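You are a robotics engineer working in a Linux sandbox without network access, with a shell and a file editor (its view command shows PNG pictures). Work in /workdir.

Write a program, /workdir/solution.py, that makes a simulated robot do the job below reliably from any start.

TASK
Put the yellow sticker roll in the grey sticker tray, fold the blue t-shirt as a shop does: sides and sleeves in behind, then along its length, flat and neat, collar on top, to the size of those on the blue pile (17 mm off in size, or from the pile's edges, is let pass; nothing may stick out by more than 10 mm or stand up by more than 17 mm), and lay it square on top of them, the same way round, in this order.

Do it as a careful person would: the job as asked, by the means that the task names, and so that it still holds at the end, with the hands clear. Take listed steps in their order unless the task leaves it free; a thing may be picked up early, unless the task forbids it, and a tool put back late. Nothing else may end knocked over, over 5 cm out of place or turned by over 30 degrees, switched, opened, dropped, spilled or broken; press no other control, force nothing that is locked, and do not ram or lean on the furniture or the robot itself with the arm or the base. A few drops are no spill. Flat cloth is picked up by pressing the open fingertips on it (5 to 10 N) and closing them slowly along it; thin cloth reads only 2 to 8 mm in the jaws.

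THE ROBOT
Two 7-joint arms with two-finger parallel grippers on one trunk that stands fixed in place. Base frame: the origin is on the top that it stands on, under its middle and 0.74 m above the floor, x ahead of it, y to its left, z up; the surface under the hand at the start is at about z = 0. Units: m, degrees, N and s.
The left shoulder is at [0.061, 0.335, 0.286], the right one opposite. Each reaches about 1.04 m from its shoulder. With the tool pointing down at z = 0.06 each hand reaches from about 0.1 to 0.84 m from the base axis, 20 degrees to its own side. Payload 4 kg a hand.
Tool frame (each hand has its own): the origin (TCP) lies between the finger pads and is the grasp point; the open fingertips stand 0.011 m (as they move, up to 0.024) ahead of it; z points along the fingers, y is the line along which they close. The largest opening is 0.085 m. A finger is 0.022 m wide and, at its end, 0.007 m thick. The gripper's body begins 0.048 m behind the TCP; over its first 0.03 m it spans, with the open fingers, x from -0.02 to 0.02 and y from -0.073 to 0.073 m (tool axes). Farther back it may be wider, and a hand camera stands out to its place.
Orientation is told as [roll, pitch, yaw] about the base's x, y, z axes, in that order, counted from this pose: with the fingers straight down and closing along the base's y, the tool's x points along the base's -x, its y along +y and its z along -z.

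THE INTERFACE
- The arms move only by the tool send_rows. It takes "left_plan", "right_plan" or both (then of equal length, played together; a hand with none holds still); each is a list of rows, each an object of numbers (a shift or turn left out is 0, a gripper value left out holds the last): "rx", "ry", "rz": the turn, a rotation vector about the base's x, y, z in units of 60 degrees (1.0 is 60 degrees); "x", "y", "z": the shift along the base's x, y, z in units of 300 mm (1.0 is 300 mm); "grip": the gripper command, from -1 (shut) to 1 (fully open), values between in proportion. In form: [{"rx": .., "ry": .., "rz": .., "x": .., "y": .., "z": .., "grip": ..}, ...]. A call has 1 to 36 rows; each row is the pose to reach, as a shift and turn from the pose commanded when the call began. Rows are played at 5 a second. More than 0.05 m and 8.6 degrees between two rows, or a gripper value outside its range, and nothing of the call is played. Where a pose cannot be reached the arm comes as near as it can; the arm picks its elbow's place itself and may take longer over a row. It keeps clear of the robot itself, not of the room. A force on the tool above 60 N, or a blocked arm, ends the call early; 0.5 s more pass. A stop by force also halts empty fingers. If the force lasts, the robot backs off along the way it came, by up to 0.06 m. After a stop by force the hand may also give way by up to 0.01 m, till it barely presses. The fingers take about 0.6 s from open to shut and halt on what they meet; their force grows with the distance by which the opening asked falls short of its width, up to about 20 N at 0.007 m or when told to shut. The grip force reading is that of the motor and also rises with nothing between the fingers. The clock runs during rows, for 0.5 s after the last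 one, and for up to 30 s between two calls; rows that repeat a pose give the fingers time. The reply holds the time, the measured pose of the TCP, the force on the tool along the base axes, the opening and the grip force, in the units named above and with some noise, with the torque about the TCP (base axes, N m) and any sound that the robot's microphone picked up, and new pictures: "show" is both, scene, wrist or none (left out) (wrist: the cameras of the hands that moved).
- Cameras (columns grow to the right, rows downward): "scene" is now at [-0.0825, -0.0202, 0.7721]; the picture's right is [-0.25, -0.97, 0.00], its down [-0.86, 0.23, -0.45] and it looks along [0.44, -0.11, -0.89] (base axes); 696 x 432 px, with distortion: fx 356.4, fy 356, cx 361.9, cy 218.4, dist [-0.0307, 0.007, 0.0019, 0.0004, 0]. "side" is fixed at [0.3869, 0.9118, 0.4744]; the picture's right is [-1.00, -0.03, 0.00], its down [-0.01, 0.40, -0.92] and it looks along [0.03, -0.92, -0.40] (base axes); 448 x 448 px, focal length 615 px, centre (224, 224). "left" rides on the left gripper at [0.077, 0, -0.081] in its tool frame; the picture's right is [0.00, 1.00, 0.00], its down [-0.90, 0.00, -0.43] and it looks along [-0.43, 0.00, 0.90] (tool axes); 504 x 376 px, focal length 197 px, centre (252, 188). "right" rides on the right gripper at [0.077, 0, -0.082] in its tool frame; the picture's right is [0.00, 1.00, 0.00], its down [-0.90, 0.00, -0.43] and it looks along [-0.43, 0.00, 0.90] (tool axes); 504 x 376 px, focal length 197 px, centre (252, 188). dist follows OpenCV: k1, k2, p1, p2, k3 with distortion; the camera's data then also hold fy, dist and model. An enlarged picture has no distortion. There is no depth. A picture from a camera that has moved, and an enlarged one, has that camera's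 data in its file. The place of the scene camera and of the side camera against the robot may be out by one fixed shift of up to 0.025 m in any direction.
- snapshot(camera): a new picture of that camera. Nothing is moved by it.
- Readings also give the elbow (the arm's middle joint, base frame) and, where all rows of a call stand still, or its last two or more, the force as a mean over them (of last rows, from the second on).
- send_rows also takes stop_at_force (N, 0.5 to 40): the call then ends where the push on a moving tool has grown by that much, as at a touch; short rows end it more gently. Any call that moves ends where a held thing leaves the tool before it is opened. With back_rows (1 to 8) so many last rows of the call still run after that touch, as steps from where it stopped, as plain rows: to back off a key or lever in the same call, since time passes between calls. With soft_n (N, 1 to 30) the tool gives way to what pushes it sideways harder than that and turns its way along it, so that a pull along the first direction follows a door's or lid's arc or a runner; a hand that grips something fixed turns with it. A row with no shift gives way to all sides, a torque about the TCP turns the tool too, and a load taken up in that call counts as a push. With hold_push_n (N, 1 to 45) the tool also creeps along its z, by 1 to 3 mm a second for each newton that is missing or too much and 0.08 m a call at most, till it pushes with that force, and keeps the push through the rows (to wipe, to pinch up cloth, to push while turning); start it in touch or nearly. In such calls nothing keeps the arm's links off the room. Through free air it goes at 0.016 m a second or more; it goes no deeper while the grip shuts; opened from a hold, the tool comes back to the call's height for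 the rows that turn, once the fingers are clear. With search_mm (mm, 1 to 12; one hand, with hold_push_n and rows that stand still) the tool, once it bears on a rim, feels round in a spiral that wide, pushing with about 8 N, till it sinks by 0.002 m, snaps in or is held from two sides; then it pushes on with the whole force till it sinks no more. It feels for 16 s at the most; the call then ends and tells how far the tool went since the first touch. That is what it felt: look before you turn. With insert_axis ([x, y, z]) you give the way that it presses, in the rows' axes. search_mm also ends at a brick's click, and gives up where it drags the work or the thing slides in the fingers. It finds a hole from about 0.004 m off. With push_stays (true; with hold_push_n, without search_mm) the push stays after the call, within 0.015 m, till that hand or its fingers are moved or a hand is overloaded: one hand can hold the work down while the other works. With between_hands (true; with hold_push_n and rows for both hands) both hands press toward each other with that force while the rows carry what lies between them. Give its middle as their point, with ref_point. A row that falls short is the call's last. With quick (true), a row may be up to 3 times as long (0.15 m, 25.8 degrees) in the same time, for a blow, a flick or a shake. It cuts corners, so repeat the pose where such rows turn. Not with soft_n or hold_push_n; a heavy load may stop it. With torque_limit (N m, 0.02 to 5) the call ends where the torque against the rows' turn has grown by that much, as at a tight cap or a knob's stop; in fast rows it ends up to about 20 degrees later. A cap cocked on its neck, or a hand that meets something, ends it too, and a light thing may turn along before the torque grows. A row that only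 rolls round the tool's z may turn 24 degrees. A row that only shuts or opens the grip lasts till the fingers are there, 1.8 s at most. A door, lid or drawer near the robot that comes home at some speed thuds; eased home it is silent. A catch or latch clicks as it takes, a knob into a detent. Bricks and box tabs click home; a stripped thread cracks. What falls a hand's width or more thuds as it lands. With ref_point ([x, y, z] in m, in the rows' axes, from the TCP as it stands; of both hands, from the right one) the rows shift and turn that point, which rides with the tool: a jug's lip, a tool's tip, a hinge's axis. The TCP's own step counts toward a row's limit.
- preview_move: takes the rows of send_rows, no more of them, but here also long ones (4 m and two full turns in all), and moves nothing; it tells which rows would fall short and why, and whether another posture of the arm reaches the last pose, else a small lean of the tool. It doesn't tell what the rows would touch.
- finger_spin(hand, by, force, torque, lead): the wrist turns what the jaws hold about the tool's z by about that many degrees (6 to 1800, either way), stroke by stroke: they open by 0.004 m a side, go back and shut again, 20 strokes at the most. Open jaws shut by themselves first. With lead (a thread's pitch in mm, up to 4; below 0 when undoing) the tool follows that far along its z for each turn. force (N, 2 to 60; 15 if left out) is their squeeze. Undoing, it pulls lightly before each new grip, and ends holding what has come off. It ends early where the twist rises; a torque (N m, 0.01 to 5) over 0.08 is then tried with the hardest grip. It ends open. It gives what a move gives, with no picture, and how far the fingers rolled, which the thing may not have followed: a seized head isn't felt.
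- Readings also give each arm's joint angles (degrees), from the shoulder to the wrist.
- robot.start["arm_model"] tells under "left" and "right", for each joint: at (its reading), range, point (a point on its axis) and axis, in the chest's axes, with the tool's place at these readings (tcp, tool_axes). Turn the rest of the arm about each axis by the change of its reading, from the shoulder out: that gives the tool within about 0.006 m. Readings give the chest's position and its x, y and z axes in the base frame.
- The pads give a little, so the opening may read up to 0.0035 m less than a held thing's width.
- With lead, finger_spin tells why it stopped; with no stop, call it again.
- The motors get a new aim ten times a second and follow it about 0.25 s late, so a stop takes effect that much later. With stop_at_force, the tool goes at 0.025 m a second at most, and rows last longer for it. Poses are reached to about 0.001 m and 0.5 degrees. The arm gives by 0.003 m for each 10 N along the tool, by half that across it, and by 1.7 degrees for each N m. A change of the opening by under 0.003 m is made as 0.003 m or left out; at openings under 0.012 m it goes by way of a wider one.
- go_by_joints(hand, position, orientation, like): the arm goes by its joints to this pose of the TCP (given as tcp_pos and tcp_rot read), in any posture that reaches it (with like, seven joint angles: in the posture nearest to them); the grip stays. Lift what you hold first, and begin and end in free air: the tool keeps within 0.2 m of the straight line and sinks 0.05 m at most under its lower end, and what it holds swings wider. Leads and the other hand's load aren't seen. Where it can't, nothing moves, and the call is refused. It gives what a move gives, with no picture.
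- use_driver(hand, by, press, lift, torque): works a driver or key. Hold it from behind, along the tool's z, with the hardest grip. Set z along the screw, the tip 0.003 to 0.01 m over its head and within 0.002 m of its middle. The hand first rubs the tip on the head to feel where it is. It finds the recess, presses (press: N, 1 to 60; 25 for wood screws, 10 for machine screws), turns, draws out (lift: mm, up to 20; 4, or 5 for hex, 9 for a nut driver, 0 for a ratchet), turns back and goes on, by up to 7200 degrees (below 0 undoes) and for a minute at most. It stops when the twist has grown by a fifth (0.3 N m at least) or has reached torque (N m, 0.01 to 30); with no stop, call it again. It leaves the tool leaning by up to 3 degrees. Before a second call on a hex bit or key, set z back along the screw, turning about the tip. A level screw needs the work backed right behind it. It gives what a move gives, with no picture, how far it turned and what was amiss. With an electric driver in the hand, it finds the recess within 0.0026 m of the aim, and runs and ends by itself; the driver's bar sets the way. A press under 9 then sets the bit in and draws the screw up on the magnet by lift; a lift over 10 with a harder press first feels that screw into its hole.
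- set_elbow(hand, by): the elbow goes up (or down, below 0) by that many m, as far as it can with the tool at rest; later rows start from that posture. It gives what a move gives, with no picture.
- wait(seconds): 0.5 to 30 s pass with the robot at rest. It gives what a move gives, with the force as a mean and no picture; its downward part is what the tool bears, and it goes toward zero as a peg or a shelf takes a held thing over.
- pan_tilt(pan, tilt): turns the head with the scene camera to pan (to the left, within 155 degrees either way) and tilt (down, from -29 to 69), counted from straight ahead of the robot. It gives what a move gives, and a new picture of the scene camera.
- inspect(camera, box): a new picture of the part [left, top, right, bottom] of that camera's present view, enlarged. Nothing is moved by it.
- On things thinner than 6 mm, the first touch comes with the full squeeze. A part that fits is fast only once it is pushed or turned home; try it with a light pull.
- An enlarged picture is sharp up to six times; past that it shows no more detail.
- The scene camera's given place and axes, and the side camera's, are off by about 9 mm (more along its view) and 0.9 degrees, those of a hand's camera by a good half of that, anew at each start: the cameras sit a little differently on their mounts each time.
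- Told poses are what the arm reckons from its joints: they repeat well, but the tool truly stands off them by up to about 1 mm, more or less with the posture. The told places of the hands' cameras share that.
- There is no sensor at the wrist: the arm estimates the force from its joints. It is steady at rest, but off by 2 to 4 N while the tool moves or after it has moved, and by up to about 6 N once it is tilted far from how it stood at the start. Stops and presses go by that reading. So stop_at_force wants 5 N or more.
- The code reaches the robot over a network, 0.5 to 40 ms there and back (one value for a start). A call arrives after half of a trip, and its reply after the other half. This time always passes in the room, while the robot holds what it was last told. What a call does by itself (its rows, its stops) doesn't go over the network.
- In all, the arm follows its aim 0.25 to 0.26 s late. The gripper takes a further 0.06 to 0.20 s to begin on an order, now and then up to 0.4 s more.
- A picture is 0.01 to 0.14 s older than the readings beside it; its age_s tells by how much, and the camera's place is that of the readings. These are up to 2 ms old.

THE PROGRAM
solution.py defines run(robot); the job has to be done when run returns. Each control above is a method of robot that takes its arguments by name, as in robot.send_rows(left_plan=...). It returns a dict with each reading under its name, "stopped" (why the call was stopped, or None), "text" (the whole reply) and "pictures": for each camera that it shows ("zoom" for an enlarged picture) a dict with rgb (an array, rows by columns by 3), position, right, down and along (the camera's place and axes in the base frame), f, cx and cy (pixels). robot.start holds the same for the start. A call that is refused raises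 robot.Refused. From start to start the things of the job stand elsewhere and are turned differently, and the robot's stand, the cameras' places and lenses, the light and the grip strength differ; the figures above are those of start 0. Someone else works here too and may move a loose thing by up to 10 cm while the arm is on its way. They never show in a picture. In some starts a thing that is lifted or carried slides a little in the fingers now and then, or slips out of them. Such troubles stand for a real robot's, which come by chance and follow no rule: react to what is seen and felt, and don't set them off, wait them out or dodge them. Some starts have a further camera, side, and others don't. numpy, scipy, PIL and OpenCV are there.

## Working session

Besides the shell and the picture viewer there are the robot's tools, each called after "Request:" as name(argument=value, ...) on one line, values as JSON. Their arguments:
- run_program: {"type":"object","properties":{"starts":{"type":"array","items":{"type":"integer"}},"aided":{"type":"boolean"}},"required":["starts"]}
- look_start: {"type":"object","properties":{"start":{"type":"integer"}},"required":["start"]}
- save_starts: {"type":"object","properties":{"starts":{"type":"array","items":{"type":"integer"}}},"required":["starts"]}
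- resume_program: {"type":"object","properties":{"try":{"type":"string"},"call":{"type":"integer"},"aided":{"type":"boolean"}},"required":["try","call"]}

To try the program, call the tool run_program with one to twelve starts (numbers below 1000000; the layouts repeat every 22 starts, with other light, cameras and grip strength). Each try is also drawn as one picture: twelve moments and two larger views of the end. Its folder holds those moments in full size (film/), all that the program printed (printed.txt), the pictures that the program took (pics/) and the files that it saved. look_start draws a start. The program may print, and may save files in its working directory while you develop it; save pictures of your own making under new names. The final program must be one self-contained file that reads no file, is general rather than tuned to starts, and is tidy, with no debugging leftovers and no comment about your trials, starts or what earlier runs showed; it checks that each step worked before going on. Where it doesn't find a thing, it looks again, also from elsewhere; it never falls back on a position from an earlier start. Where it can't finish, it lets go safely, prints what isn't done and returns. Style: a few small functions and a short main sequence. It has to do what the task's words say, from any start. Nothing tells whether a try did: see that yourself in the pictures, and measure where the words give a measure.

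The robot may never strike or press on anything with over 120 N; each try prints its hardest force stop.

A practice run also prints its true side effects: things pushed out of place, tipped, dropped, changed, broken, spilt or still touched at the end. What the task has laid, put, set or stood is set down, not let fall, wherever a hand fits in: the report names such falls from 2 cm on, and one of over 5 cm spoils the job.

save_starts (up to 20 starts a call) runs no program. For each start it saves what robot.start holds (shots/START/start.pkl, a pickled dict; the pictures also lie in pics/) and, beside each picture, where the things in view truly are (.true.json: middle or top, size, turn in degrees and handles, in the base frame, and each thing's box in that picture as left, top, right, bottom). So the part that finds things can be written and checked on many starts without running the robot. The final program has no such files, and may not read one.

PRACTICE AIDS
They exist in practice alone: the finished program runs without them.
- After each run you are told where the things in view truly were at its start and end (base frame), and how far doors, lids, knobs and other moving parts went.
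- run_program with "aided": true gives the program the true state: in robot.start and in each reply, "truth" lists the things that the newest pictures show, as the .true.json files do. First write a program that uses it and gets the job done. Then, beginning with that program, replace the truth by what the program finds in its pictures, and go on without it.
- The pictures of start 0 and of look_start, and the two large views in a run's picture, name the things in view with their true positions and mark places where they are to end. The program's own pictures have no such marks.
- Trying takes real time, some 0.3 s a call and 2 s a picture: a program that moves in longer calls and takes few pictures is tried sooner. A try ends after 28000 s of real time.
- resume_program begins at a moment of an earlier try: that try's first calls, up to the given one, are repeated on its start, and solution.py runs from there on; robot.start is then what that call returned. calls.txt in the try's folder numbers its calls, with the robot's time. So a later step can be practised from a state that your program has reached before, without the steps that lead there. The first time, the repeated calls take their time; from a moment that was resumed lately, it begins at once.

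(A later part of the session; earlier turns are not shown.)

View /workdir/pics/m.png

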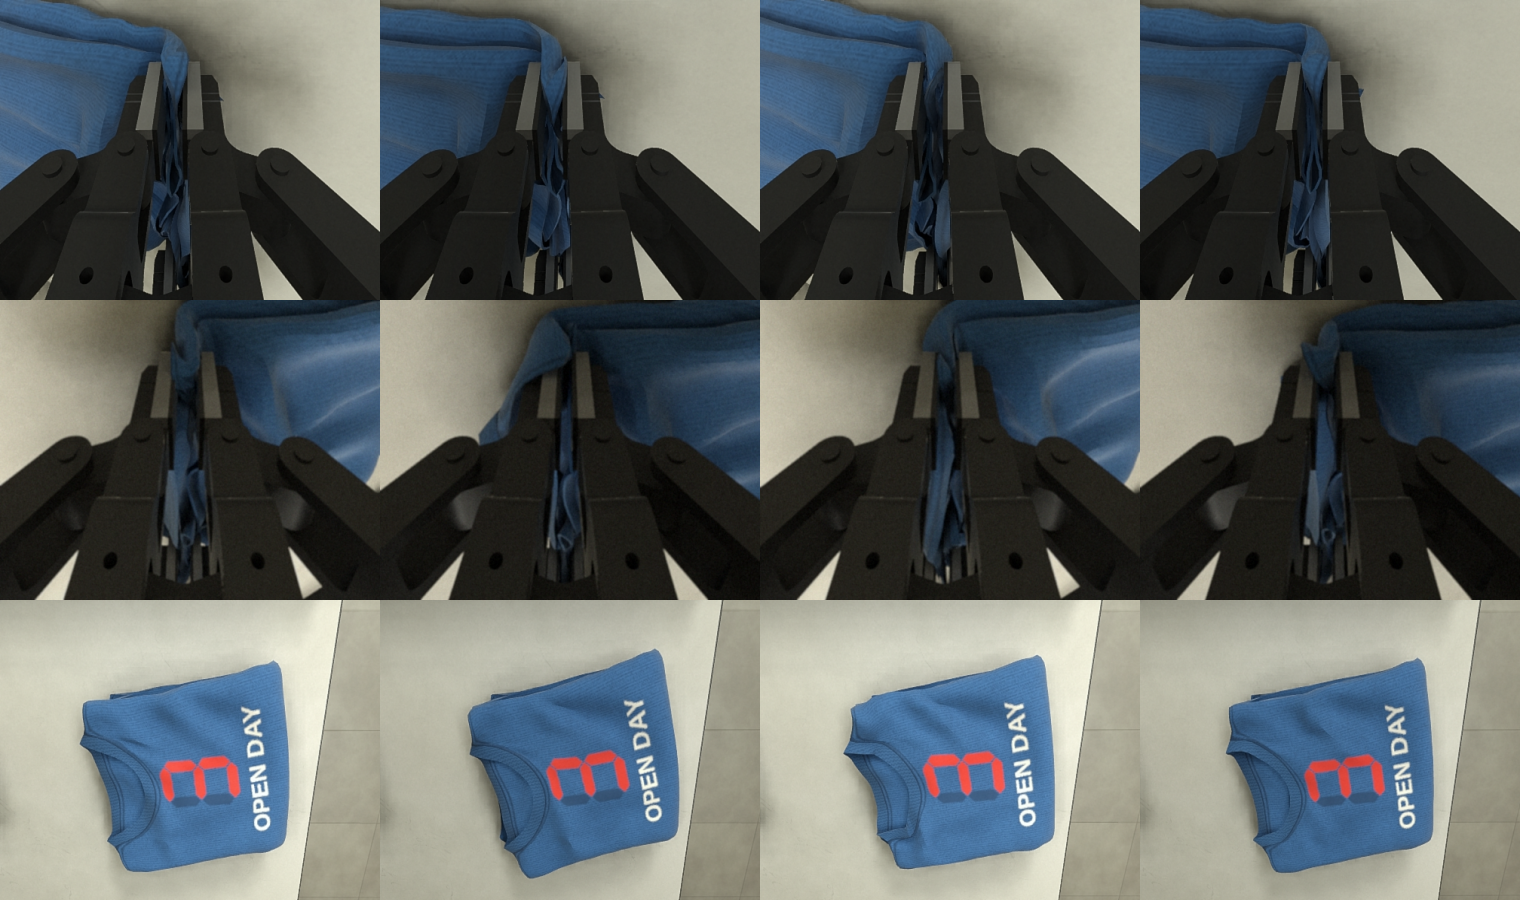

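```bash
cd /workdir; ls dev runs | head -120; cat dev/d_steps.py
```

```text
dev:
a_head.py
b_see.py
build.sh
c_arms.py
d_steps.py
data.py
e1.py
e10.py
e11.py
e2.py
e3.py
e4.py
e5.py
e6.py
e7.py
e8.py
e9.py
err.pkl
fake.py
fin.py
final_v1.py
grid.py
lg.sh
lib.py
mk.sh
mont.py
old23
ortho.py
rejob.py
sm.py
steps.py
steps2.py
t1.py
t2.py
t3.py
t4.py
t5.py
t6.py
var.py
var.sh
vis.py
x1.txt
xs.py
z_dev.py

runs:
002_start1
003_start0
004_start0
004_start2
005_start0
005_start1
005_start2
005_start4
005_start5
005_start6
006_start0
006_start1
006_start11
006_start2
006_start3
006_start6
006_start7
006_start8
007_start0
008_start0
008_start2
008_start3
008_start5
008_start7
008_start8
009_start0
010_start0
011_start0
012_start0
013_start0
014_start0
015_start22
015_start23
015_start24
015_start25
015_start26
015_start27
015_start28
015_start29
015_start30
015_start31
015_start32
015_start33
016_start22
016_start23
016_start24
016_start26
016_start28
016_start29
016_start32
016_start33
017_start22
017_start23
017_start24
017_start28
018_start22
018_start23
018_start24
018_start28
018_start31
018_start32
019_start24
020_start24
021_start24
022_start44
022_start45
022_start46
022_start47
022_start48
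022_start49
022_start50
022_start51
022_start52
# ---------------------------------------------------------------- looking about

LOOK_HEIGHT = 0.32


class Job:
    """The arms, and what their cameras last showed."""

    def __init__(self, robot):
        self.arms = Arms(robot)
        self.error = {hand: np.zeros(6) for hand in SIDE}
        self.shirt = self.pile = self.pile_top = self.far_edge = None
        self.misses = 0

    def look(self, **spots):
        """The views from above these spots (x, y, yaw)."""
        poses = {hand: at(hand, spot[:2], LOOK_HEIGHT, spot[2], WIDE) for hand, spot in spots.items()}
        self.arms.move({hand: [pose, pose] for hand, pose in poses.items()}, show="wrist")
        return {hand: self.view(hand) for hand in spots}

    def view(self, hand):
        return View(self.arms.reply["pictures"][hand], self.error[hand])

    def search(self, hand, spot, finder, name):
        """What the finder makes of the view from above the spot, or else from round about it."""
        for dx, dy in ((0, 0), (0.04, -0.05), (-0.04, 0.05), (0.08, 0.03)):
            found = finder(self.look(**{hand: (spot[0] + dx, spot[1] + dy, spot[2])})[hand])
            if found is not None:
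                return found
        raise Trouble(f"the {name} was not found")

    def park(self, hand):
        xy, yaw = ((0.42, 0.24), 270) if hand == "left" else ((0.40, -0.27), 135)
        self.arms.move({hand: at(hand, xy, 0.26, yaw, WIDE)})

    def see_shirt(self, *forms):
        """Find the shirt, in whichever of these forms fits best."""
        def best(view):
            found = [find_shirt(view, form, to_base(self.pile, PILE)) for form in forms]
            return min(filter(None, found), key=lambda shirt: shirt.misfit.mean(), default=None)

        self.park("left")
        x, y = to_base(self.shirt.place, (forms[0].shape.min(0) + forms[0].shape.max(0)) / 2)
        self.shirt = self.search("right", (x, y + 0.02, 90), best, "t-shirt")

    def over_pile(self):
        x, y = (0.47, 0.24) if self.pile is None else to_base(self.pile, (FOLD / 2, 0))
        return x, y - 0.05, 270

    def see_pile(self):
        found = self.search("left", self.over_pile(), lambda view: find_pile(view, self.shirt.outline), "pile")
        self.pile, self.pile_top = found

    def room_by_pile(self):
        """The y up to which the table is free."""
        return to_base(self.pile, PILE)[:, 1].min() - 0.01


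def survey(job):
    """Find the shirt and the table's far edge, and by the shirt's outline the true places of the cameras."""
    job.arms.by_joints("left", at("left", (0.42, 0.22), LOOK_HEIGHT, 180, WIDE), [10, 15, 0, 82, 0, 83, -10])
    job.arms.by_joints("right", at("right", (0.42, -0.15), LOOK_HEIGHT, 180, WIDE), [25, 18, 0, 80, 0, 82, -25])
    for _ in range(3):
        shirt = job.search("right", (0.42, -0.15, 180), lambda view: find_shirt(view, OPEN), "t-shirt")
        x, y = to_base(shirt.place, (HEM / 2, 0))
        first = job.look(left=(0.42, 0.2, 180), right=(x + 0.04, y, 180))
        second = job.look(left=(0.40, 0.2, 270), right=(x, y - 0.03, 90))
        job.park("right")
        third = job.look(left=(x, max(y + 0.14, -0.06), 270))
        error, place, misfit = calibrate([*first.items(), *second.items(), *third.items()], shirt.place)
        if misfit < 0.0016:
            job.error, job.shirt = error, shirt._replace(place=place)
            job.far_edge = find_far_edge(second["right"], place)
            return
        job.park("left")
    raise Trouble("the views of the t-shirt do not agree")


# ---------------------------------------------------------------- the sticker roll

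def roll_to_tray(job):
    """Move the roll till it is seen to lie in the tray."""
    for _ in range(6):
        job.see_pile()
        tray = job.search("left", (0.33, 0.25, 180), find_tray, "sticker tray")
        roll = job.search("left", (0.36, 0.25, 180), lambda view: find_roll(view, job.pile, job.pile_top), "roll")
        if outside(TRAY, to_own(tray, roll[:2]))[0] < -0.025:
            return
        try:
            carry_roll(job, roll, tray)
        except Trouble as trouble:
            print(f"The sticker roll: {trouble}; trying again.")
        job.arms.set_gap(["left"], max(job.arms.pose["left"][GAP], 0.07))
        job.arms.lift(["left"], 0.06)
    raise Trouble("the sticker roll would not go into the tray")


def carry_roll(job, roll, tray):
    """Grip the roll, carry it low to the tray and set it down; back where it was if the tray's rim is in the way."""
    arms, base = job.arms, roll[2] - ROLL_HEIGHT / 2
    lean = max(np.linalg.norm(at("left", xy, 0.02, 0, 0)[LEAN]) for xy in (roll[:2], tray[:2])) + 3

    def round_roll(xy, bottom, gap):
        """The pose with the roll's middle between the pads, if its bottom is at that height."""
        bearing = np.arctan2(*(xy - shoulder("left")[:2])[::-1])
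        tips = xy - 0.004 * np.sin(np.radians(lean)) * unit(bearing)
        return at("left", tips, bottom + 0.008, 180 + np.degrees(bearing), gap, lean * unit(bearing))

    arms.move({"left": [round_roll(roll[:2], base + 0.05, WIDE)] * 2}, show="wrist")
    seen = find_roll(job.view("left"), job.pile, job.pile_top)
    if seen is None or np.linalg.norm(seen - roll) > 0.012:
        raise Missed("it has moved")
    spot = (seen[:2] + roll[:2]) / 2
    arms.move({"left": [round_roll(spot, base, gap) for gap in (0.08, 0.065, 0.052)]}, step=0.025)
    arms.set_gap(["left"], -0.052)
    arms.check_hold(["left"], 0.015)
    clear = max(base + 0.007, TRAY_RIM + 0.012)
    way = [round_roll(xy, z, -0.052) for xy, z in ((spot, base), (spot, clear), (tray[:2], clear))]
    arms.move({"left": way[1:]}, step=0.03)
    arms.check_hold(["left"], 0.015)
    arms.touch("left", clear + 0.004, 7)
    if way[-1][2] - arms.pose["left"][2] < clear - 0.015:
        arms.move({"left": way[::-1]}, step=0.03)


# ---------------------------------------------------------------- handling cloth

# The inner finger stands on `point`; the outer one starts `gap` away, at the cloth's edge, and closes `inward`.
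Pinch = namedtuple("Pinch", "point inward gap yaw lean")
EMPTY = 0.001


def pinch_pose(hand, pinch, gap, z, tilt=0.0, onward=0.0):
    """The pose that keeps the inner finger on the pinch's point, or that far inward of it, whatever the opening."""
    centre = pinch.point + pinch.inward * (onward - max(gap, 0.006) / 2)
    across = np.array([-pinch.inward[1], pinch.inward[0]])
    pose = at(hand, centre, z, pinch.yaw, gap, pinch.lean - tilt * pinch.inward, give=across)
    return changed(pose, up=0.008 * abs(np.sin(np.radians(pose[LEAN] @ across))))


def end_pinches(place, u, v, inward, gap):
    """A pinch for each hand near the corners of one end of the cloth, its camera and wrist facing outward."""
    leftward = np.sign(np.cos(place[2]))
    across = leftward * unit(place[2] + np.pi / 2)
    yaw = np.degrees(np.arctan2(across[1], across[0]))
    return {hand: Pinch(to_base(place, (u, side * leftward * v)), inward * unit(place[2]), gap,
                        yaw + 90 + 90 * side, 4 * side * across) for hand, side in reversed(SIDE.items())}


def take_up(job, pinches, z, least, step=0.0):
    """Press the open fingers on the cloth, draw the outer one in, and lift a little to see that the hold lasts.

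    The inner finger stands `step` higher than the outer one.  After each miss the fingers press harder."""
    def pose(hand, gap, up):
        tilt = np.degrees(step / (max(gap, 0.018) + 0.007))
        return pinch_pose(hand, pinches[hand], gap, z + up - 0.0006 * job.misses, tilt)

    arms, first = job.arms, next(iter(pinches))
    gaps = {hand: pinch.gap for hand, pinch in pinches.items()}
    arms.move({first: pose(first, gaps[first], 0.12)})
    arms.move({hand: [pose(hand, gaps[hand], up) for up in (0.07, 0.02, 0.008, 0)] for hand in gaps})
    arms.move({hand: [pose(hand, gap, 0) for gap in (*np.linspace(gaps[hand], 0.014, 5)[1:], 0)] for hand in gaps})
    arms.check_hold(pinches, least)
    arms.move({hand: changed(arms.pose[hand], 0.004 * pinch.inward, 0.015) for hand, pinch in pinches.items()})
    arms.check_hold(pinches, least)


def let_go(arms, pinches):
    """Open in the air, so that the pinched edge drops flat, and leave inward, the way that cannot hook it."""
    arms.set_gap(pinches, 0.022)
    arms.move({hand: [changed(arms.pose[hand], pinch.inward * far, up, 0.045, -pinch.inward * lean)
                      for far, up, lean in ((0.014, 0, 0), (0.035, 0.008, 5), (0.04, 0.05, 14))]
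               for hand, pinch in pinches.items()})


def turn_over(arms, pinches, reaches, heights):
    """Swing the pinched edge over a crease that lies `reach` inward of each pinch, and drop it from that height."""
    def pose(hand, t):
        reach, height = reaches[hand], heights[hand]
        span = reach + np.sqrt(reach ** 2 - (height - 0.012) ** 2) - 0.003
        z = 0.003 + 0.7 * reach * np.sin(np.pi * t) + (height - 0.003) * t
        return pinch_pose(hand, pinches[hand], 0, z, onward=span * t)

    stages = np.linspace(0, 1, 3 + int(max(reaches.values()) / 0.013))[2:]
    arms.move({hand: [pose(hand, t) for t in stages] for hand in pinches})
    let_go(arms, pinches)


def slide(job, goal, presses, z, gap, pivot=(0, 0)):
    """Press on the shirt at these spots (u, v, yaw) and slide it to the goal, turning it about the pivot."""
    start, end = (np.array([*to_base(place, pivot), place[2]]) for place in (job.shirt.place, goal))

    def pose(hand, place, up):
        *spot, yaw = presses[hand]
        return at(hand, to_base(place, np.subtract(spot, pivot)), z + up, yaw + np.degrees(place[2]), gap)

    job.arms.move({hand: [pose(hand, start, up) for up in (0.07, 0.02, 0.008, 0, 0)] for hand in presses})
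    job.arms.move({hand: [pose(hand, end, 0)] * 2 for hand in presses}, step=0.018)
    job.arms.lift(presses, 0.07)
    job.shirt = job.shirt._replace(place=goal)


def pat(arms, hand, place, base, spots):
    """Press the cloth down at these spots (u, v) with the open fingertips."""
    for spot in spots:
        pose = at(hand, to_base(place, spot), base + 0.02, 180 + np.degrees(place[2]), 0.04)
        arms.move({hand: [changed(pose, up=0.04), pose]})
        arms.touch(hand, 0.022, 6)
        arms.move({hand: changed(pose, up=0.04)})


def withdraw(arms):
    """Set down whatever the hands hold, open them and raise them."""
    holding = [hand for hand in SIDE if arms.pose[hand][GAP] <= 0]
    if holding:
        arms.move({hand: changed(arms.pose[hand], up=min(0.08 - arms.pose[hand][2], 0)) for hand in holding})
        for hand in holding:
            if arms.pose[hand][2] > 0.025:
                arms.touch(hand, arms.pose[hand][2] - 0.01, 7)
        arms.set_gap(holding, 0.07 if max(map(arms.opening, holding)) > 0.02 else 0.03)
    arms.move({hand: changed(arms.pose[hand], up=max(0.1 - arms.pose[hand][2], 0)) for hand in SIDE})


# ---------------------------------------------------------------- the shirt

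# Where a side is pinched and how wide, the v of its crease, and the height from which it is dropped.
# The creases taper, so that the hem will hide behind the shoulders.
Flap = namedtuple("Flap", "u v gap crease drop")
SLEEVE_FLAP, HEM_FLAP = Flap(0.102, 0.234, 0.026, 0.097, 0.035), Flap(0.395, 0.139, 0.030, 0.091, 0.024)
FOLD_AT = 0.234         # past the middle, as the hem creeps towards the collar when the packet is laid over
N_OUT, N_Z, N_LEAST, N_STEP = 0.004, 0.0025, 0.003, 0.005
DROP = 0.05             # the fingers' height over the pile when they let the collar end go


def fold_side(job, near, far):
    """Fold in the side of the near hand, which takes the sleeve while the far one takes the hem."""
    place, side = job.shirt.place, SIDE[near]
    inward, yaw = unit(place[2] - side * np.pi / 2), 180 + np.degrees(place[2])
    pinches, reaches, heights = {}, {}, {}
    for hand, flap in ((near, SLEEVE_FLAP), (far, HEM_FLAP)):
        point = to_base(place, (flap.u, side * flap.v))
        if outside(job.shirt.outline, point)[0] < 0:
            pinches[hand] = Pinch(point, inward, flap.gap, yaw, np.zeros(2))
            reaches[hand], heights[hand] = flap.v - flap.crease, flap.drop
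    if not pinches:
        raise Trouble(f"the {near} side of the t-shirt lies awry")
    take_up(job, pinches, 0.0, EMPTY)
    turn_over(job.arms, pinches, reaches, heights)


def fold_left(job):
    fold_side(job, "left", "right")


def fold_right(job):
    """Slide the shirt to where both hands reach all of it, and fold its right side in."""
    goal = np.array([min(0.175, job.far_edge - HEM - 0.012), min(-0.03, job.room_by_pile() - CREASE - 0.025), 0])
    for _ in range(3):
        if (abs(job.shirt.place - goal) < (0.015, 0.02, 0.08)).all():
            return fold_side(job, "right", "left")
        job.arms.move({"right": at("right", to_base(job.shirt.place, (0.36, 0.05)), 0.15, 180, 0.02)})
        slide(job, goal, {"left": (0.09, 0.06, 180), "right": (0.33, 0.05, 180)}, 0.002, 0.02)
        job.see_shirt(HALF_FOLDED)
    raise Trouble("the t-shirt does not slide")


def fold_length(job):
    """Press the sleeves down, and bring the hem up to a little short of the collar."""
    strip, u = job.shirt, job.shirt.length - 0.03
    pat(job.arms, "right", strip.place, 0.002, [(0.085, -0.01), (0.14, 0)])
    pinches = end_pinches(strip.place, u, strip.half_width - 0.025, -1, strip.length - u + 0.004)
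    take_up(job, pinches, 0.0005, EMPTY)
    turn_over(job.arms, pinches, dict.fromkeys(SIDE, u - FOLD_AT - 0.003), dict.fromkeys(SIDE, 0.04))


def spin(job):
    """Spin the packet half round under one hand, into the open; the cloth lags, so the hand turns a little more."""
    middle, angle = (job.shirt.length / 2, 0), np.radians(-188)
    centre = (0.40, min(-0.06, job.room_by_pile() - 0.17))
    job.park("right")
    slide(job, np.array([*(centre - middle[0] * unit(angle)), angle]), {"left": (*middle, 270)}, 0.006, 0.08, middle)


def lay_on_pile(job):
    """Pinch the packet through its collar end and the hem that lies on it, raise it, and lay it over the pile."""
    job.see_pile()
    packet = job.shirt
    hem = 2 * packet.length + 0.012 - HEM
    u, v = np.clip(hem + 0.018, 0.04, 0.075), packet.half_width - 0.022
    pinches = end_pinches(packet.place, u, v, 1, u + N_OUT)
    take_up(job, pinches, N_Z, N_LEAST, step=N_STEP)
    length = packet.length - u + 0.008
    hang(job.arms, pinches, length + job.pile_top + 0.028)
    lay_over(job.arms, end_pinches(job.pile, (FOLD + packet.length) / 2 + 0.033, v, -1, 0), length, job.pile_top)
    job.park("right")


def hang(arms, pinches, height):
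    """Raise the pinched end in an arc, till the rest hangs under it."""
    arms.move({hand: [pinch_pose(hand, pinch, 0, height * np.sin(a), 11 * np.cos(a), 0.1 * (1 - np.cos(a)))
                      for a in np.linspace(0, np.pi / 2, 12)[1:]] for hand, pinch in pinches.items()})
    arms.check_hold(pinches, EMPTY)


def lay_over(arms, landing, length, top):
    """Lower what hangs by this length onto the landing, draw it out inward from there till it is taut, and let go."""
    def pose(hand, t, up=0.0):
        along, high = (abs(f(t * np.pi / 2)) ** 1.15 for f in (np.sin, np.cos))
        return pinch_pose(hand, landing[hand], 0, top + DROP + (length - DROP) * high + up, -25 * (1 - t), span * along)

    span = np.sqrt(length ** 2 - (DROP - 0.018) ** 2) + 0.01
    arms.move({hand: [pose(hand, 0, 0.025), pose(hand, 0)] for hand in landing}, step=0.03)
    arms.check_hold(landing, EMPTY)
    arms.move({hand: [pose(hand, t) for t in np.linspace(0, 1, 12)[1:]] for hand in landing})
    let_go(arms, landing)


def advance(job, step, result=None):
    """Do a step on the shirt, again if the fingers miss, till it is seen to have the resulting form."""
    before = job.shirt.form
    for job.misses in range(4):
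        try:
            step(job)
            if result is None:
                return
        except Missed as missed:
            print(f"The t-shirt: {missed}; trying again.")
            withdraw(job.arms)
        job.see_shirt(*filter(None, (result, before)))
        neat = np.percentile(job.shirt.misfit, 98) < 0.02
        if neat and job.shirt.form is result:
            return
        if not neat and before.measured:
            break
    raise Trouble(f"the step {step.__name__} left the t-shirt out of shape")


# ---------------------------------------------------------------- the job

def fold_shirt(job):
    """Fold in the left side, then the right, then the length."""
    job.see_shirt(OPEN)
    advance(job, fold_left, HALF_FOLDED)
    advance(job, fold_right, STRIP)
    advance(job, fold_length, PACKET)


def stack_shirt(job):
    """Turn the packet over onto the pile, pat it flat from its fold to its shoulders, and see that it lies square."""
    advance(job, spin, SPUN)
    advance(job, lay_on_pile)
    pat(job.arms, "left", job.pile, job.pile_top, [(u, v) for u in (0.185, 0.135, 0.085, 0.035) for v in (-0.05, 0.05)])
    beyond = job.search("left", job.over_pile(), lambda view: overhang(view, job.pile, job.pile_top), "pile").max()
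    if beyond > LET_PASS:
        raise Trouble(f"the t-shirt stands out {1000 * beyond:.0f} mm beyond the pile")


def run(robot):
    job = Job(robot)
    to_do = [(survey, "looking over the table"), (roll_to_tray, "putting the sticker roll in its tray"),
             (fold_shirt, "folding the t-shirt"), (stack_shirt, "laying it square on the pile")]
    try:
        while to_do:
            to_do[0][0](job)
            to_do.pop(0)
    except (Trouble, robot.Refused) as trouble:
        print(f"Stopped, as {trouble}.  Not done: {', '.join(name for _, name in to_do)}.")
        with suppress(Trouble, robot.Refused):
            withdraw(job.arms)
```

```bash
cd /workdir; cat dev/c_arms.py; cat dev/mk.sh dev/build.sh; cat dev/x1.txt
```

```text
# ---------------------------------------------------------------- moving

SIDE = {"left": 1, "right": -1}
WIDE = 0.085
LEAN, YAW, GAP = slice(3, 5), 5, 6


def unit(angle):
    return np.array([np.cos(angle), np.sin(angle)])


def shoulder(hand):
    return np.array([0.061, 0.335 * SIDE[hand], 0.286])


def turn_of(pose):
    x, y, yaw = np.radians(pose[3:GAP])
    return Rotation.from_rotvec([-y, x, 0]) * Rotation.from_rotvec([0, 0, yaw])


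def tcp_of(pose):
    """The fingertips swing forward as the jaws close; the TCP lies that far behind them."""
    ahead = np.sqrt(0.057 ** 2 - (max(abs(pose[GAP]), 0.003) / 2 - 0.005) ** 2) - 0.0328
    return pose[:3] + turn_of(pose).apply([0, 0, ahead])


def at(hand, xy, z, yaw, gap, lean=(0, 0), give=None):
    """A pose: the fingertips' place, the lean of the wrist along x and y, the yaw and the opening.

    An opening below 0 means shut on a thing of that width.  Where the wrist would be too near to its shoulder or
    too far from it, it leans further along `give`."""
    out = np.array(xy) - shoulder(hand)[:2]
    give = out / np.linalg.norm(out) if give is None else give
    for extra in [*sorted(range(-35, 36), key=abs), 0]:
        pose = np.array([*xy, z, *(lean + extra * give), yaw, gap])
        wrist = pose[:3] + turn_of(pose).apply([0, 0, 0.334]) - shoulder(hand)
        if np.hypot(*wrist[:2]) > 0.263 and np.linalg.norm(wrist) < 0.70:
            break
    return pose


def changed(pose, shift=(0, 0), up=0.0, gap=None, lean=(0, 0)):
    return np.array([*(pose[:5] + [*shift, up, *lean]), pose[YAW], pose[GAP] if gap is None else gap])


class Arms:
    """Both arms, and the poses that they were last told."""

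    def __init__(self, robot):
        self.robot, self.reply = robot, robot.start
        self.pose = {hand: np.array([0, 0, 0, 0, 0, 180, self.opening(hand)]) for hand in SIDE}
        for hand in SIDE:
            self.take_stock(hand)

    def opening(self, hand):
        return self.reply[hand + "_gripper_width"]

    def take_stock(self, hand):
        """Go on from the measured pose."""
        pose = self.pose[hand].copy()
        turn = Rotation.from_euler("xyz", self.reply[hand + "_tcp_rot"], degrees=True)
        up = turn.apply([0, 0, 1])
        pose[LEAN] = np.degrees(np.arccos(min(up[2], 1))) * up[:2] / max(np.hypot(*up[:2]), 1e-9)
        pose[YAW] += (turn_of(pose).inv() * turn).as_rotvec(degrees=True)[2]
        pose[:3] += self.reply[hand + "_tcp_pos"] - tcp_of(pose)
        self.pose[hand] = pose

    def by_joints(self, hand, pose, like):
        """Go to the pose in a posture that leaves every joint room for the job."""
        self.reply = self.robot.go_by_joints(hand=hand, position=tcp_of(pose).tolist(), like=like,
                                             orientation=turn_of(pose).as_euler("xyz", degrees=True).tolist())
        self.pose[hand] = changed(pose, gap=self.pose[hand][GAP])
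        self.take_stock(hand)

    def row(self, hand, pose):
        shift = (tcp_of(pose) - tcp_of(self.pose[hand])) / 0.3
        turn = (turn_of(pose) * turn_of(self.pose[hand]).inv()).as_rotvec(degrees=True) / 60
        grip = 2 * np.clip(pose[GAP] / WIDE, 0, 1) - 1
        return dict(zip(("x", "y", "z", "rx", "ry", "rz", "grip"), map(float, [*shift, *turn, grip])))

    def move(self, ways, step=0.04, **options):
        """Take each hand to its pose, or through its poses, in step with the other; Trouble if it falls short."""
        stations = np.array([np.vstack([self.pose[hand], way]) for hand, way in ways.items()]).transpose(1, 0, 2)
        rows = []
        for start, end in zip(stations, stations[1:]):
            count = max(max(np.linalg.norm(d[:3]) / step, np.linalg.norm(d[3:GAP]) / 7.5) for d in end - start)
            rows += list(np.linspace(start, end, max(int(np.ceil(count)), 1) + 1)[1:])
        for first in range(0, len(rows), 36):
            self.play(list(ways), rows[first:first + 36], options)

    def play(self, hands, rows, options):
        plans = {hand + "_plan": [self.row(hand, poses[i]) for poses in rows] for i, hand in enumerate(hands)}
        self.reply = self.robot.send_rows(**plans, **options)
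        goals, stopped = dict(zip(hands, rows[-1])), self.reply["stopped"]
        self.pose.update(goals)
        if stopped or "out of reach" in self.reply["text"]:
            short = max(np.linalg.norm(tcp_of(goals[hand]) - self.reply[hand + "_tcp_pos"]) for hand in hands)
            for hand in hands:
                self.take_stock(hand)
            if stopped and "left the tool" in stopped:
                if any(goal[GAP] <= 0 for goal in goals.values()):
                    raise Missed("it slipped out of the fingers")
                self.move(goals, **options)
            elif stopped or short > 0.008:
                raise Trouble(stopped or "a hand could not reach its pose")

    def touch(self, hand, depth, force):
        """Lower the hand by this depth at most, till it presses with that force."""
        goal = changed(self.pose[hand], up=-depth)
        plan = [self.row(hand, pose) for pose in np.linspace(self.pose[hand], goal, int(depth / 0.005) + 2)[1:]]
        self.reply = self.robot.send_rows(**{hand + "_plan": plan}, stop_at_force=force)
        self.pose[hand] = goal
        if self.reply["stopped"]:
            self.take_stock(hand)

    def lift(self, hands, up):
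        self.move({hand: changed(self.pose[hand], up=up) for hand in hands})

    def set_gap(self, hands, gap):
        self.move({hand: changed(self.pose[hand], gap=gap) for hand in hands})

    def check_hold(self, hands, least):
        if min(self.opening(hand) for hand in hands) < least:
            raise Missed("the fingers are empty")


#!/bin/bash
cd /workdir/dev; cat "$@" > /workdir/solution.py; python3 -m py_compile /workdir/solution.py && echo ok; date
#!/bin/bash
cd /workdir/dev; echo "${1:-VAR={\}}" > var.py; ./mk.sh a_head.py b_see.py c_arms.py d_steps.py var.py z_dev.py
VAR={}
import glob as _g
def prep(job):
    job.shirt = Cloth(SPUN, *job.spun); Job.see_pile = lambda s: None; del job.spun
    job.arms.pose["left"][YAW] = 270; job.arms.pose["right"][YAW] = 90
    for h in SIDE: job.arms.pose[h][GAP] = WIDE; job.arms.take_stock(h)
    globals()["withdraw"] = lambda a: None
def exp(job):
    k = max(int(d.split("/")[-1][:3]) for d in _g.glob("/workdir/runs/*_start*") if _g.glob(d + "/film.png")) + 1 - FIRST
    globals().update(N_LEAST=0.001, **EXP[k]); log("variant", EXP[k])
    prep(job); G = globals(); old = G["hang"]
    def hang2(arms, *a):
        for h in SIDE: arms.robot.inspect(camera=h, box=[130, 180, 374, 376])
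        old(arms, *a)
    G["hang"] = hang2
    lay_on_pile(job); job.look(left=job.over_pile())
```

```bash
cd /workdir; sed -i 's/^N_OUT, N_Z, N_LEAST, N_STEP = .*/N_OUT, N_Z, N_LEAST, N_STEP = 0.004, 0.002, 0.004, 0.009/' dev/d_steps.py; dev/build.sh 'VAR={}; PROFILE=0'; python3 dev/fake.py 0 2>&1 | tail -5; cat dev/z_dev.py; cat dev/t5.py dev/sm.py; python3 dev/t5.py 025; python3 dev/t5.py 026
```

```text
ok
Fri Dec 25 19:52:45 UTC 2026
dry run 0 calls 107 time 201


# ---- dev add-on
import json, functools, builtins, time, traceback, pickle
_log = open("log.txt", "w"); _print = builtins.print
def log(*a): _print(*a, file=_log, flush=True)
def print(*a): _print(*a); log(*a)
_L = {0:(0.186,-0.1),1:(0.169,-0.143),2:(0.16,-0.137),3:(0.159,-0.167),4:(0.139,-0.145),5:(0.175,-0.122),6:(0.111,-0.159),7:(0.178,-0.169),8:(0.187,-0.179),9:(0.166,-0.19),10:(0.128,-0.175),11:(0.203,-0.175)}
r3 = lambda x, n=3: np.round(np.asarray(x, float), n).tolist()
mm = lambda x: str(np.round(1000*np.asarray(x)).astype(int).tolist()).replace(" ", "")
class Spy:
    def __init__(s, robot): s.r, s.start, s.Refused, s.n = robot, robot.start, robot.Refused, 0
    def __getattr__(s, name):
        def call(**k):
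            tr = vars(s).get("trace", 0) and name == "send_rows" and "show" not in k
            if tr: k["show"] = "scene"
            L = getattr(s.r, name)(**k); s.n += 1; s.last = L
            if tr: shirt_truth(L)
            if "right_elbow" in L: s.elbow = min(getattr(s, "elbow", (0, 0)) if "elbow" in vars(s) else (0, 0), (round(L["right_elbow"][1], 3), s.n))
            if name not in ("inspect", "snapshot"):
                log(s.n, "t=%.1f" % L["time"], *["%s %s F=%s w=%.4f J=%s" % (h[0], r3(L[h+"_tcp_pos"]), r3(L[h+"_ft_force"],0), L[h+"_gripper_width"], [int(j) for j in L[h+"_joint angles"]]) for h in SIDE if h+"_plan" in k or k.get("hand") == h])
                for l in L["text"].split("\n"):
                    if "out of reach" in l or l.startswith("stopped") or "sound" in l: log("  !!", l[:200])
            return L
        return call
def shirt_truth(reply):
    for t in reply.get("truth") or []:
        if t["name"] == "blue t-shirt": log("  TRUTH", "top", t["top_z"], "neck", mm(t["neck"]), "corners", mm(t["corners"]), "hem", mm(t["own_corners"][:2]))
def closeup(job, hand, xy, z, r):
    v = job.view(hand); q = v.to_pixels(np.array(xy) + np.array([[1,1],[1,-1],[-1,1],[-1,-1]])*r, z)
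    job.arms.robot.inspect(camera=hand, box=[max(0,int(q[:,0].min())), max(0,int(q[:,1].min())), min(504,int(q[:,0].max())), min(376,int(q[:,1].max()))])
def traced(f):
    def g(*a, **k):
        log(">>", f.__name__, *[x for x in a if isinstance(x, str)]); return f(*a, **k)
    return g
for _n in "survey roll_to_tray fold_left fold_right fold_length spin lay_on_pile".split(): globals()[_n] = functools.wraps(globals()[_n])(traced(globals()[_n]))
_see = Job.see_shirt
def _see2(job, *forms):
    try: _see(job, *forms)
    finally:
        c = job.shirt; shape = c.form.shape; name = [k for k in "OPEN HALF_FOLDED STRIP PACKET SPUN".split() if globals()[k] is c.form][0]
        log("  SEEN", name, mm(c.place[:2]), round(np.degrees(c.place[2]),1), r3([c.length, c.half_width, np.percentile(c.misfit, 98)],4)); shirt_truth(job.arms.reply)
        if c.form in () or name in ("STRIP", "SPUN"): closeup(job, "right", to_base(c.place, (shape.min(0)+shape.max(0))/2), 0, (shape.max(0)-shape.min(0))/2+0.025)
Job.see_shirt = _see2
_over = overhang
def overhang(*a):
    r = _over(*a); log("  OVERHANG", mm(r)); return r
_lay = lay_on_pile
def lay_on_pile(job):
    job.arms.robot.trace = globals().get("TRACE", 0); _lay(job); job.arms.robot.trace = 0; shirt_truth(job.arms.robot.snapshot(camera="scene")); log(">> pat_flat")
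lay_on_pile.__name__ = "lay_on_pile"
def profile(job, back=True):
    c = to_base(job.pile, (0.1, 0)); arms = job.arms
    p = np.array([c[0], c[1] - 0.16, 0.10, 0, -55, 90, 0.0])
    arms.move({"right": [changed(p, up=0.12, gap=0.085, lean=(0, 30)), changed(p, gap=0.085), changed(p, gap=0.085)]}, show="wrist")
    v = job.view("right"); q = np.vstack([v.to_pixels(c + np.array([[1,1],[1,-1],[-1,1],[-1,-1]]) * [0.13, 0.1], z) for z in (0, 0.09)])
    arms.robot.inspect(camera="right", box=[max(0,int(q[:,0].min())), max(0,int(q[:,1].min())), min(504,int(q[:,0].max())), min(376,int(q[:,1].max()))])
    if back: arms.lift(["right"], 0.1); job.park("right")
def resume(job):
    vars(job).update(pickle.load(open("/workdir/runs/%s/job.pkl" % FROM[0], "rb")))
    for h in SIDE: job.arms.pose[h][YAW] = 180 + (job.arms.pose[h][YAW]) % 360 - 180
    if "exp" in globals(): return exp(job)
    job.shirt = Cloth(None, np.array(FROM[2]), 0, 0, None, 0); job.see_shirt(globals()[FROM[3]])
    import inspect as I
    src = open("/workdir/dev/d_steps.py").read().split("def fold_shirt(job):")[1].split("    if beyond")[0].replace("def stack_shirt(job):", "").strip().split("\n")
    k = [i for i, l in enumerate(src) if FROM[1] in l][0]
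    exec("\n".join(l.strip() for l in src[k:]), globals(), {"job": job})
def work(job):
    survey(job); roll_to_tray(job); fold_shirt(job); stack_shirt(job)
def run(robot):
    T0 = time.time(); spy = Spy(robot); job = Job(spy)
    necks = [t["neck"][:2] for t in robot.start.get("truth") or [] if "neck" in t]
    if necks and "VAR" in globals() and robot.start["time"] < 1:
        k = min(_L, key=lambda k: np.linalg.norm(np.array(_L[k]) - necks[0])); globals().update(VAR.get(k, {})); log("variant", VAR.get(k))
    try:
        if robot.start["time"] > 1: resume(job)
        else: work(job)
    except Trouble as t: print("Not done:", t); withdraw(job.arms)
    except Exception: log(traceback.format_exc()); print("CRASH", traceback.format_exc()[-200:])
    pickle.dump({k: v for k, v in vars(job).items() if k not in ("arms", "shirt")}, open("job.pkl", "wb"))
    try:
        shirt_truth(job.arms.reply); log("  PILE", r3(job.pile), r3(job.pile_top)); closeup(job, "left", to_base(job.pile, (0.1, 0)), 0.05, 0.15)
        log("  ELBOW", spy.elbow)
        for t in job.arms.reply.get("truth") or []:
            if t["name"] == "folded blue t-shirt": log("  PILETRUE", json.dumps(t))
        if globals().get("PROFILE"): profile(job)
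    except Exception as e: log("end", repr(e))
    log("real", round(time.time() - T0))
import sys,glob,re,json,numpy as np
rows=[]
for run in sys.argv[1:]:
  for d in sorted(glob.glob(f'/workdir/runs/{run}_start*'),key=lambda d:int(d.split('start')[-1])):
    T=open(d+'/log.txt').read(); L=T.split('\n')
    if '>> pat_flat' not in T: continue
    def truth(l):
        m=re.match(r'\s*TRUTH top (\S+) neck (\S+) corners (\S+) hem (\S+)',l); return [np.array(json.loads(g)) for g in m.groups()]
    P=[json.loads(l.split('PILETRUE')[1]) for l in L if 'PILETRUE' in l]; P=[p for p in P if p['centre'][2]>0.02][0]
    a=np.radians(P['yaw']-90); R=np.array([[np.cos(a),-np.sin(a)],[np.sin(a),np.cos(a)]]); c=np.array(P['centre'][:2])*1000
    own=lambda p:(np.atleast_2d(p)[:,:2]-c)@R+[99.5,0]
    top,neck,cor,hem=truth([l for l in L if 'TRUTH' in l][-1]); k=own(cor)
    pe=re.search(r'PILE (\[.*\]) (\S+)',T); pl=np.array(json.loads(pe.group(1))); perr=own(pl[:2]*1000)[0]
    i=[j for j,l in enumerate(L) if 'SEEN SPUN' in l][-1]; sp=L[i].split(); seen=np.array(json.loads(sp[2])); Lp=float(sp[4].strip('[,'))
    t=truth(L[i+1]); 
    lay=T.split('>> lay_on_pile')[-1].split('>> pat_flat')[0].split('\n')
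    ws=[re.findall(r'w=(\S+)',l) for l in lay]; ws=[np.round(np.array(w,float)*1000,1).tolist() for w in ws if len(w)==2]
    Fs=[[json.loads(f)[2] for f in re.findall(r'F=(\[.*?\])',l)] for l in lay]; Fs=[f for f in Fs if len(f)==2]
    print(d[-2:],'neck %3d far %3d hem %3d'%(own(neck)[0,0]-perr[0],k[k[:,0]>100,0].mean()-perr[0],own(hem)[:,0].mean()-perr[0]),'L',Lp,'neckerr',seen[0]-t[1][0],'hemin',(t[1][0]-t[3][:,0]).tolist(),'top',pe.group(2),'w',ws[1],ws[3],ws[5],'Fz',Fs[0],Fs[1])
#!/usr/bin/env python3
# summary of a batch: final geometry in the true pile's frame
import sys,glob,re,json,numpy as np
for d in sorted(glob.glob(f'/workdir/runs/{sys.argv[1]}_start*'),key=lambda d:int(d.split('start')[-1])):
    T=open(d+'/log.txt').read(); L=T.split('\n'); name=d.split('start')[-1]
    var=re.search(r'variant (.*)',T); var=var.group(1) if var and var.group(1)!='None' else ''
    msg=[l for l in L if l.startswith(('Not done','The ','CRASH','  !!')) and 'as much as was asked' not in l]
    seen=[l.split() for l in L if 'SEEN' in l]
    def truth(l):
        m=re.match(r'\s*TRUTH top (\S+) neck (\S+) corners (\S+) hem (\S+)',l); return [np.array(json.loads(g)) for g in m.groups()]
    out=''
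    P=[json.loads(l.split('PILETRUE')[1]) for l in L if 'PILETRUE' in l]; P=[p for p in P if p['centre'][2]>0.02]
    tr=[l for l in L if 'TRUTH' in l]
    if P and tr and '>> pat_flat' in T:
        a=np.radians(P[0]['yaw']-90); R=np.array([[np.cos(a),-np.sin(a)],[np.sin(a),np.cos(a)]]); c=np.array(P[0]['centre'][:2])*1000
        top,neck,cor,hem=truth(tr[-1]); own=lambda p:(np.atleast_2d(p)[:,:2]-c)@R+[99.5,0]
        n,k,h=own(neck)[0],own(cor),own(hem); near=k[k[:,0]<100]; far=k[k[:,0]>100]; near=near[np.argsort(near[:,1])]; far=far[np.argsort(far[:,1])]
        I=lambda x:str(np.round(x).astype(int).tolist()).replace(' ','')
        pre=[truth(l)[0] for l in T.split('>> pat_flat')[0].split('\n') if 'TRUTH' in l][-1]
        pe=re.search(r'PILE (\[.*\]) (\S+)',T); pl=np.array(json.loads(pe.group(1)))
        out=f"top {pre*1000:.0f}>{top*1000:.0f} neck {I(n)} near {I(near)} far {I(far)} hem {I(h[:,0])} | pileerr {I(own(pl[:2]*1000)[0])} {np.degrees(pl[2]-a):.1f}"
    o=re.search(r'OVERHANG (\S+)',T); e=re.search(r'ELBOW (.*)',T)
    sp=[l for l in L if 'SEEN SPUN' in l]; st=[l for l in L if 'SEEN STRIP' in l]
    print(name,var,out,'over',o and o.group(1),'| spun',sp and ' '.join(sp[-1].split()[3:]),'elb',e and e.group(1))
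    for m in msg: print('     ',m[:170])
88 neck   1 far 210 hem  25 L 0.2325 neckerr -1 hemin [47, 42] top 0.043 w [7.2, 8.7] [6.8, 8.0] [6.5, 8.0] Fz [6.0, 8.0] [10.0, 9.0]
89 neck  -6 far 202 hem  17 L 0.2337 neckerr -4 hemin [50, 39] top 0.042 w [9.4, 9.7] [8.3, 8.3] [8.3, 8.3] Fz [4.0, 8.0] [6.0, 11.0]
90 neck  -1 far 211 hem  16 L 0.2314 neckerr -4 hemin [46, 46] top 0.042 w [9.7, 11.2] [8.0, 8.7] [8.0, 8.4] Fz [5.0, 8.0] [6.0, 9.0]
91 neck -12 far 190 hem   5 L 0.2327 neckerr -2 hemin [44, 42] top 0.043 w [7.3, 10.5] [6.3, 9.1] [6.3, 8.8] Fz [5.0, 5.0] [8.0, 9.0]
92 neck  -4 far 201 hem  13 L 0.231 neckerr -3 hemin [48, 38] top 0.043 w [8.7, 8.7] [6.8, 7.7] [6.5, 7.7] Fz [5.0, 6.0] [8.0, 10.0]
93 neck  -7 far 204 hem  16 L 0.2345 neckerr -4 hemin [50, 41] top 0.042 w [14.1, 10.8] [8.4, 7.9] [7.9, 7.9] Fz [7.0, 9.0] [7.0, 9.0]
94 neck   0 far 209 hem  10 L 0.2292 neckerr 0 hemin [39, 37] top 0.043 w [6.4, 9.9] [5.9, 8.8] [5.3, 8.4] Fz [6.0, 6.0] [6.0, 12.0]
95 neck  -1 far 204 hem  12 L 0.2303 neckerr -1 hemin [42, 37] top 0.043 w [7.2, 8.0] [6.8, 7.6] [6.8, 7.6] Fz [6.0, 9.0] [6.0, 7.0]
96 neck   0 far 204 hem  16 L 0.2291 neckerr -2 hemin [38, 42] top 0.043 w [19.2, 8.0] [7.7, 7.7] [7.0, 7.0] Fz [6.0, 7.0] [4.0, 12.0]
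97 neck -12 far 198 hem   0 L 0.2278 neckerr -4 hemin [39, 32] top 0.045 w [8.0, 7.7] [7.0, 7.0] [7.0, 6.4] Fz [6.0, 6.0] [8.0, 8.0]
98 neck   0 far 209 hem  11 L 0.2317 neckerr -2 hemin [39, 42] top 0.044 w [7.2, 8.4] [6.4, 8.0] [6.4, 7.6] Fz [4.0, 7.0] [6.0, 11.0]
99 neck  -7 far 201 hem  16 L 0.2313 neckerr -3 hemin [44, 36] top 0.039 w [8.4, 8.8] [8.0, 8.0] [7.7, 7.7] Fz [6.0, 10.0] [5.0, 14.0]
10 neck   0 far 204 hem  20 L 0.231 neckerr -3 hemin [46, 41] top 0.042 w [8.4, 8.7] [8.1, 7.5] [8.1, 7.5] Fz [5.0, 5.0] [6.0, 8.0]
11 neck   0 far 211 hem  24 L 0.2347 neckerr -2 hemin [51, 47] top 0.045 w [8.3, 8.3] [7.7, 8.0] [7.2, 7.7] Fz [3.0, 7.0] [4.0, 10.0]
12 neck   1 far 209 hem  19 L 0.2327 neckerr 0 hemin [44, 46] top 0.045 w [6.3, 8.9] [5.2, 8.1] [4.8, 7.0] Fz [4.0, 6.0] [6.0, 8.0]
13 neck  -3 far 207 hem  23 L 0.2338 neckerr -2 hemin [49, 42] top 0.044 w [8.4, 8.4] [8.0, 7.6] [8.0, 7.1] Fz [5.0, 8.0] [7.0, 10.0]
14 neck   4 far 209 hem  28 L 0.2336 neckerr -1 hemin [45, 45] top 0.044 w [8.0, 9.9] [6.9, 8.7] [6.4, 8.5] Fz [4.0, 6.0] [8.0, 8.0]
15 neck   0 far 206 hem  21 L 0.2327 neckerr -1 hemin [47, 42] top 0.044 w [8.6, 9.4] [8.2, 8.6] [8.2, 8.6] Fz [5.0, 8.0] [8.0, 8.0]
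16 neck   0 far 212 hem  23 L 0.2339 neckerr -1 hemin [50, 44] top 0.043 w [7.3, 8.4] [6.8, 7.9] [6.8, 7.7] Fz [5.0, 5.0] [5.0, 8.0]
17 neck  -1 far 204 hem  13 L 0.2301 neckerr -5 hemin [45, 40] top 0.043 w [8.8, 8.4] [7.7, 7.7] [7.7, 7.3] Fz [5.0, 7.0] [6.0, 11.0]
18 neck  -1 far 211 hem  22 L 0.2352 neckerr 0 hemin [48, 43] top 0.042 w [9.5, 10.6] [9.1, 10.3] [8.7, 9.5] Fz [5.0, 9.0] [8.0, 8.0]
19 neck   1 far 206 hem  20 L 0.2297 neckerr -3 hemin [43, 38] top 0.044 w [8.4, 9.6] [6.8, 8.0] [6.4, 7.6] Fz [6.0, 7.0] [10.0, 10.0]
20 neck  -2 far 204 hem  15 L 0.2314 neckerr -3 hemin [42, 38] top 0.043 w [7.9, 8.9] [7.6, 7.9] [7.6, 7.9] Fz [6.0, 6.0] [9.0, 12.0]
21 neck   3 far 210 hem  29 L 0.2347 neckerr -1 hemin [52, 42] top 0.042 w [11.6, 9.6] [7.6, 8.4] [7.6, 8.0] Fz [4.0, 8.0] [7.0, 9.0]
```

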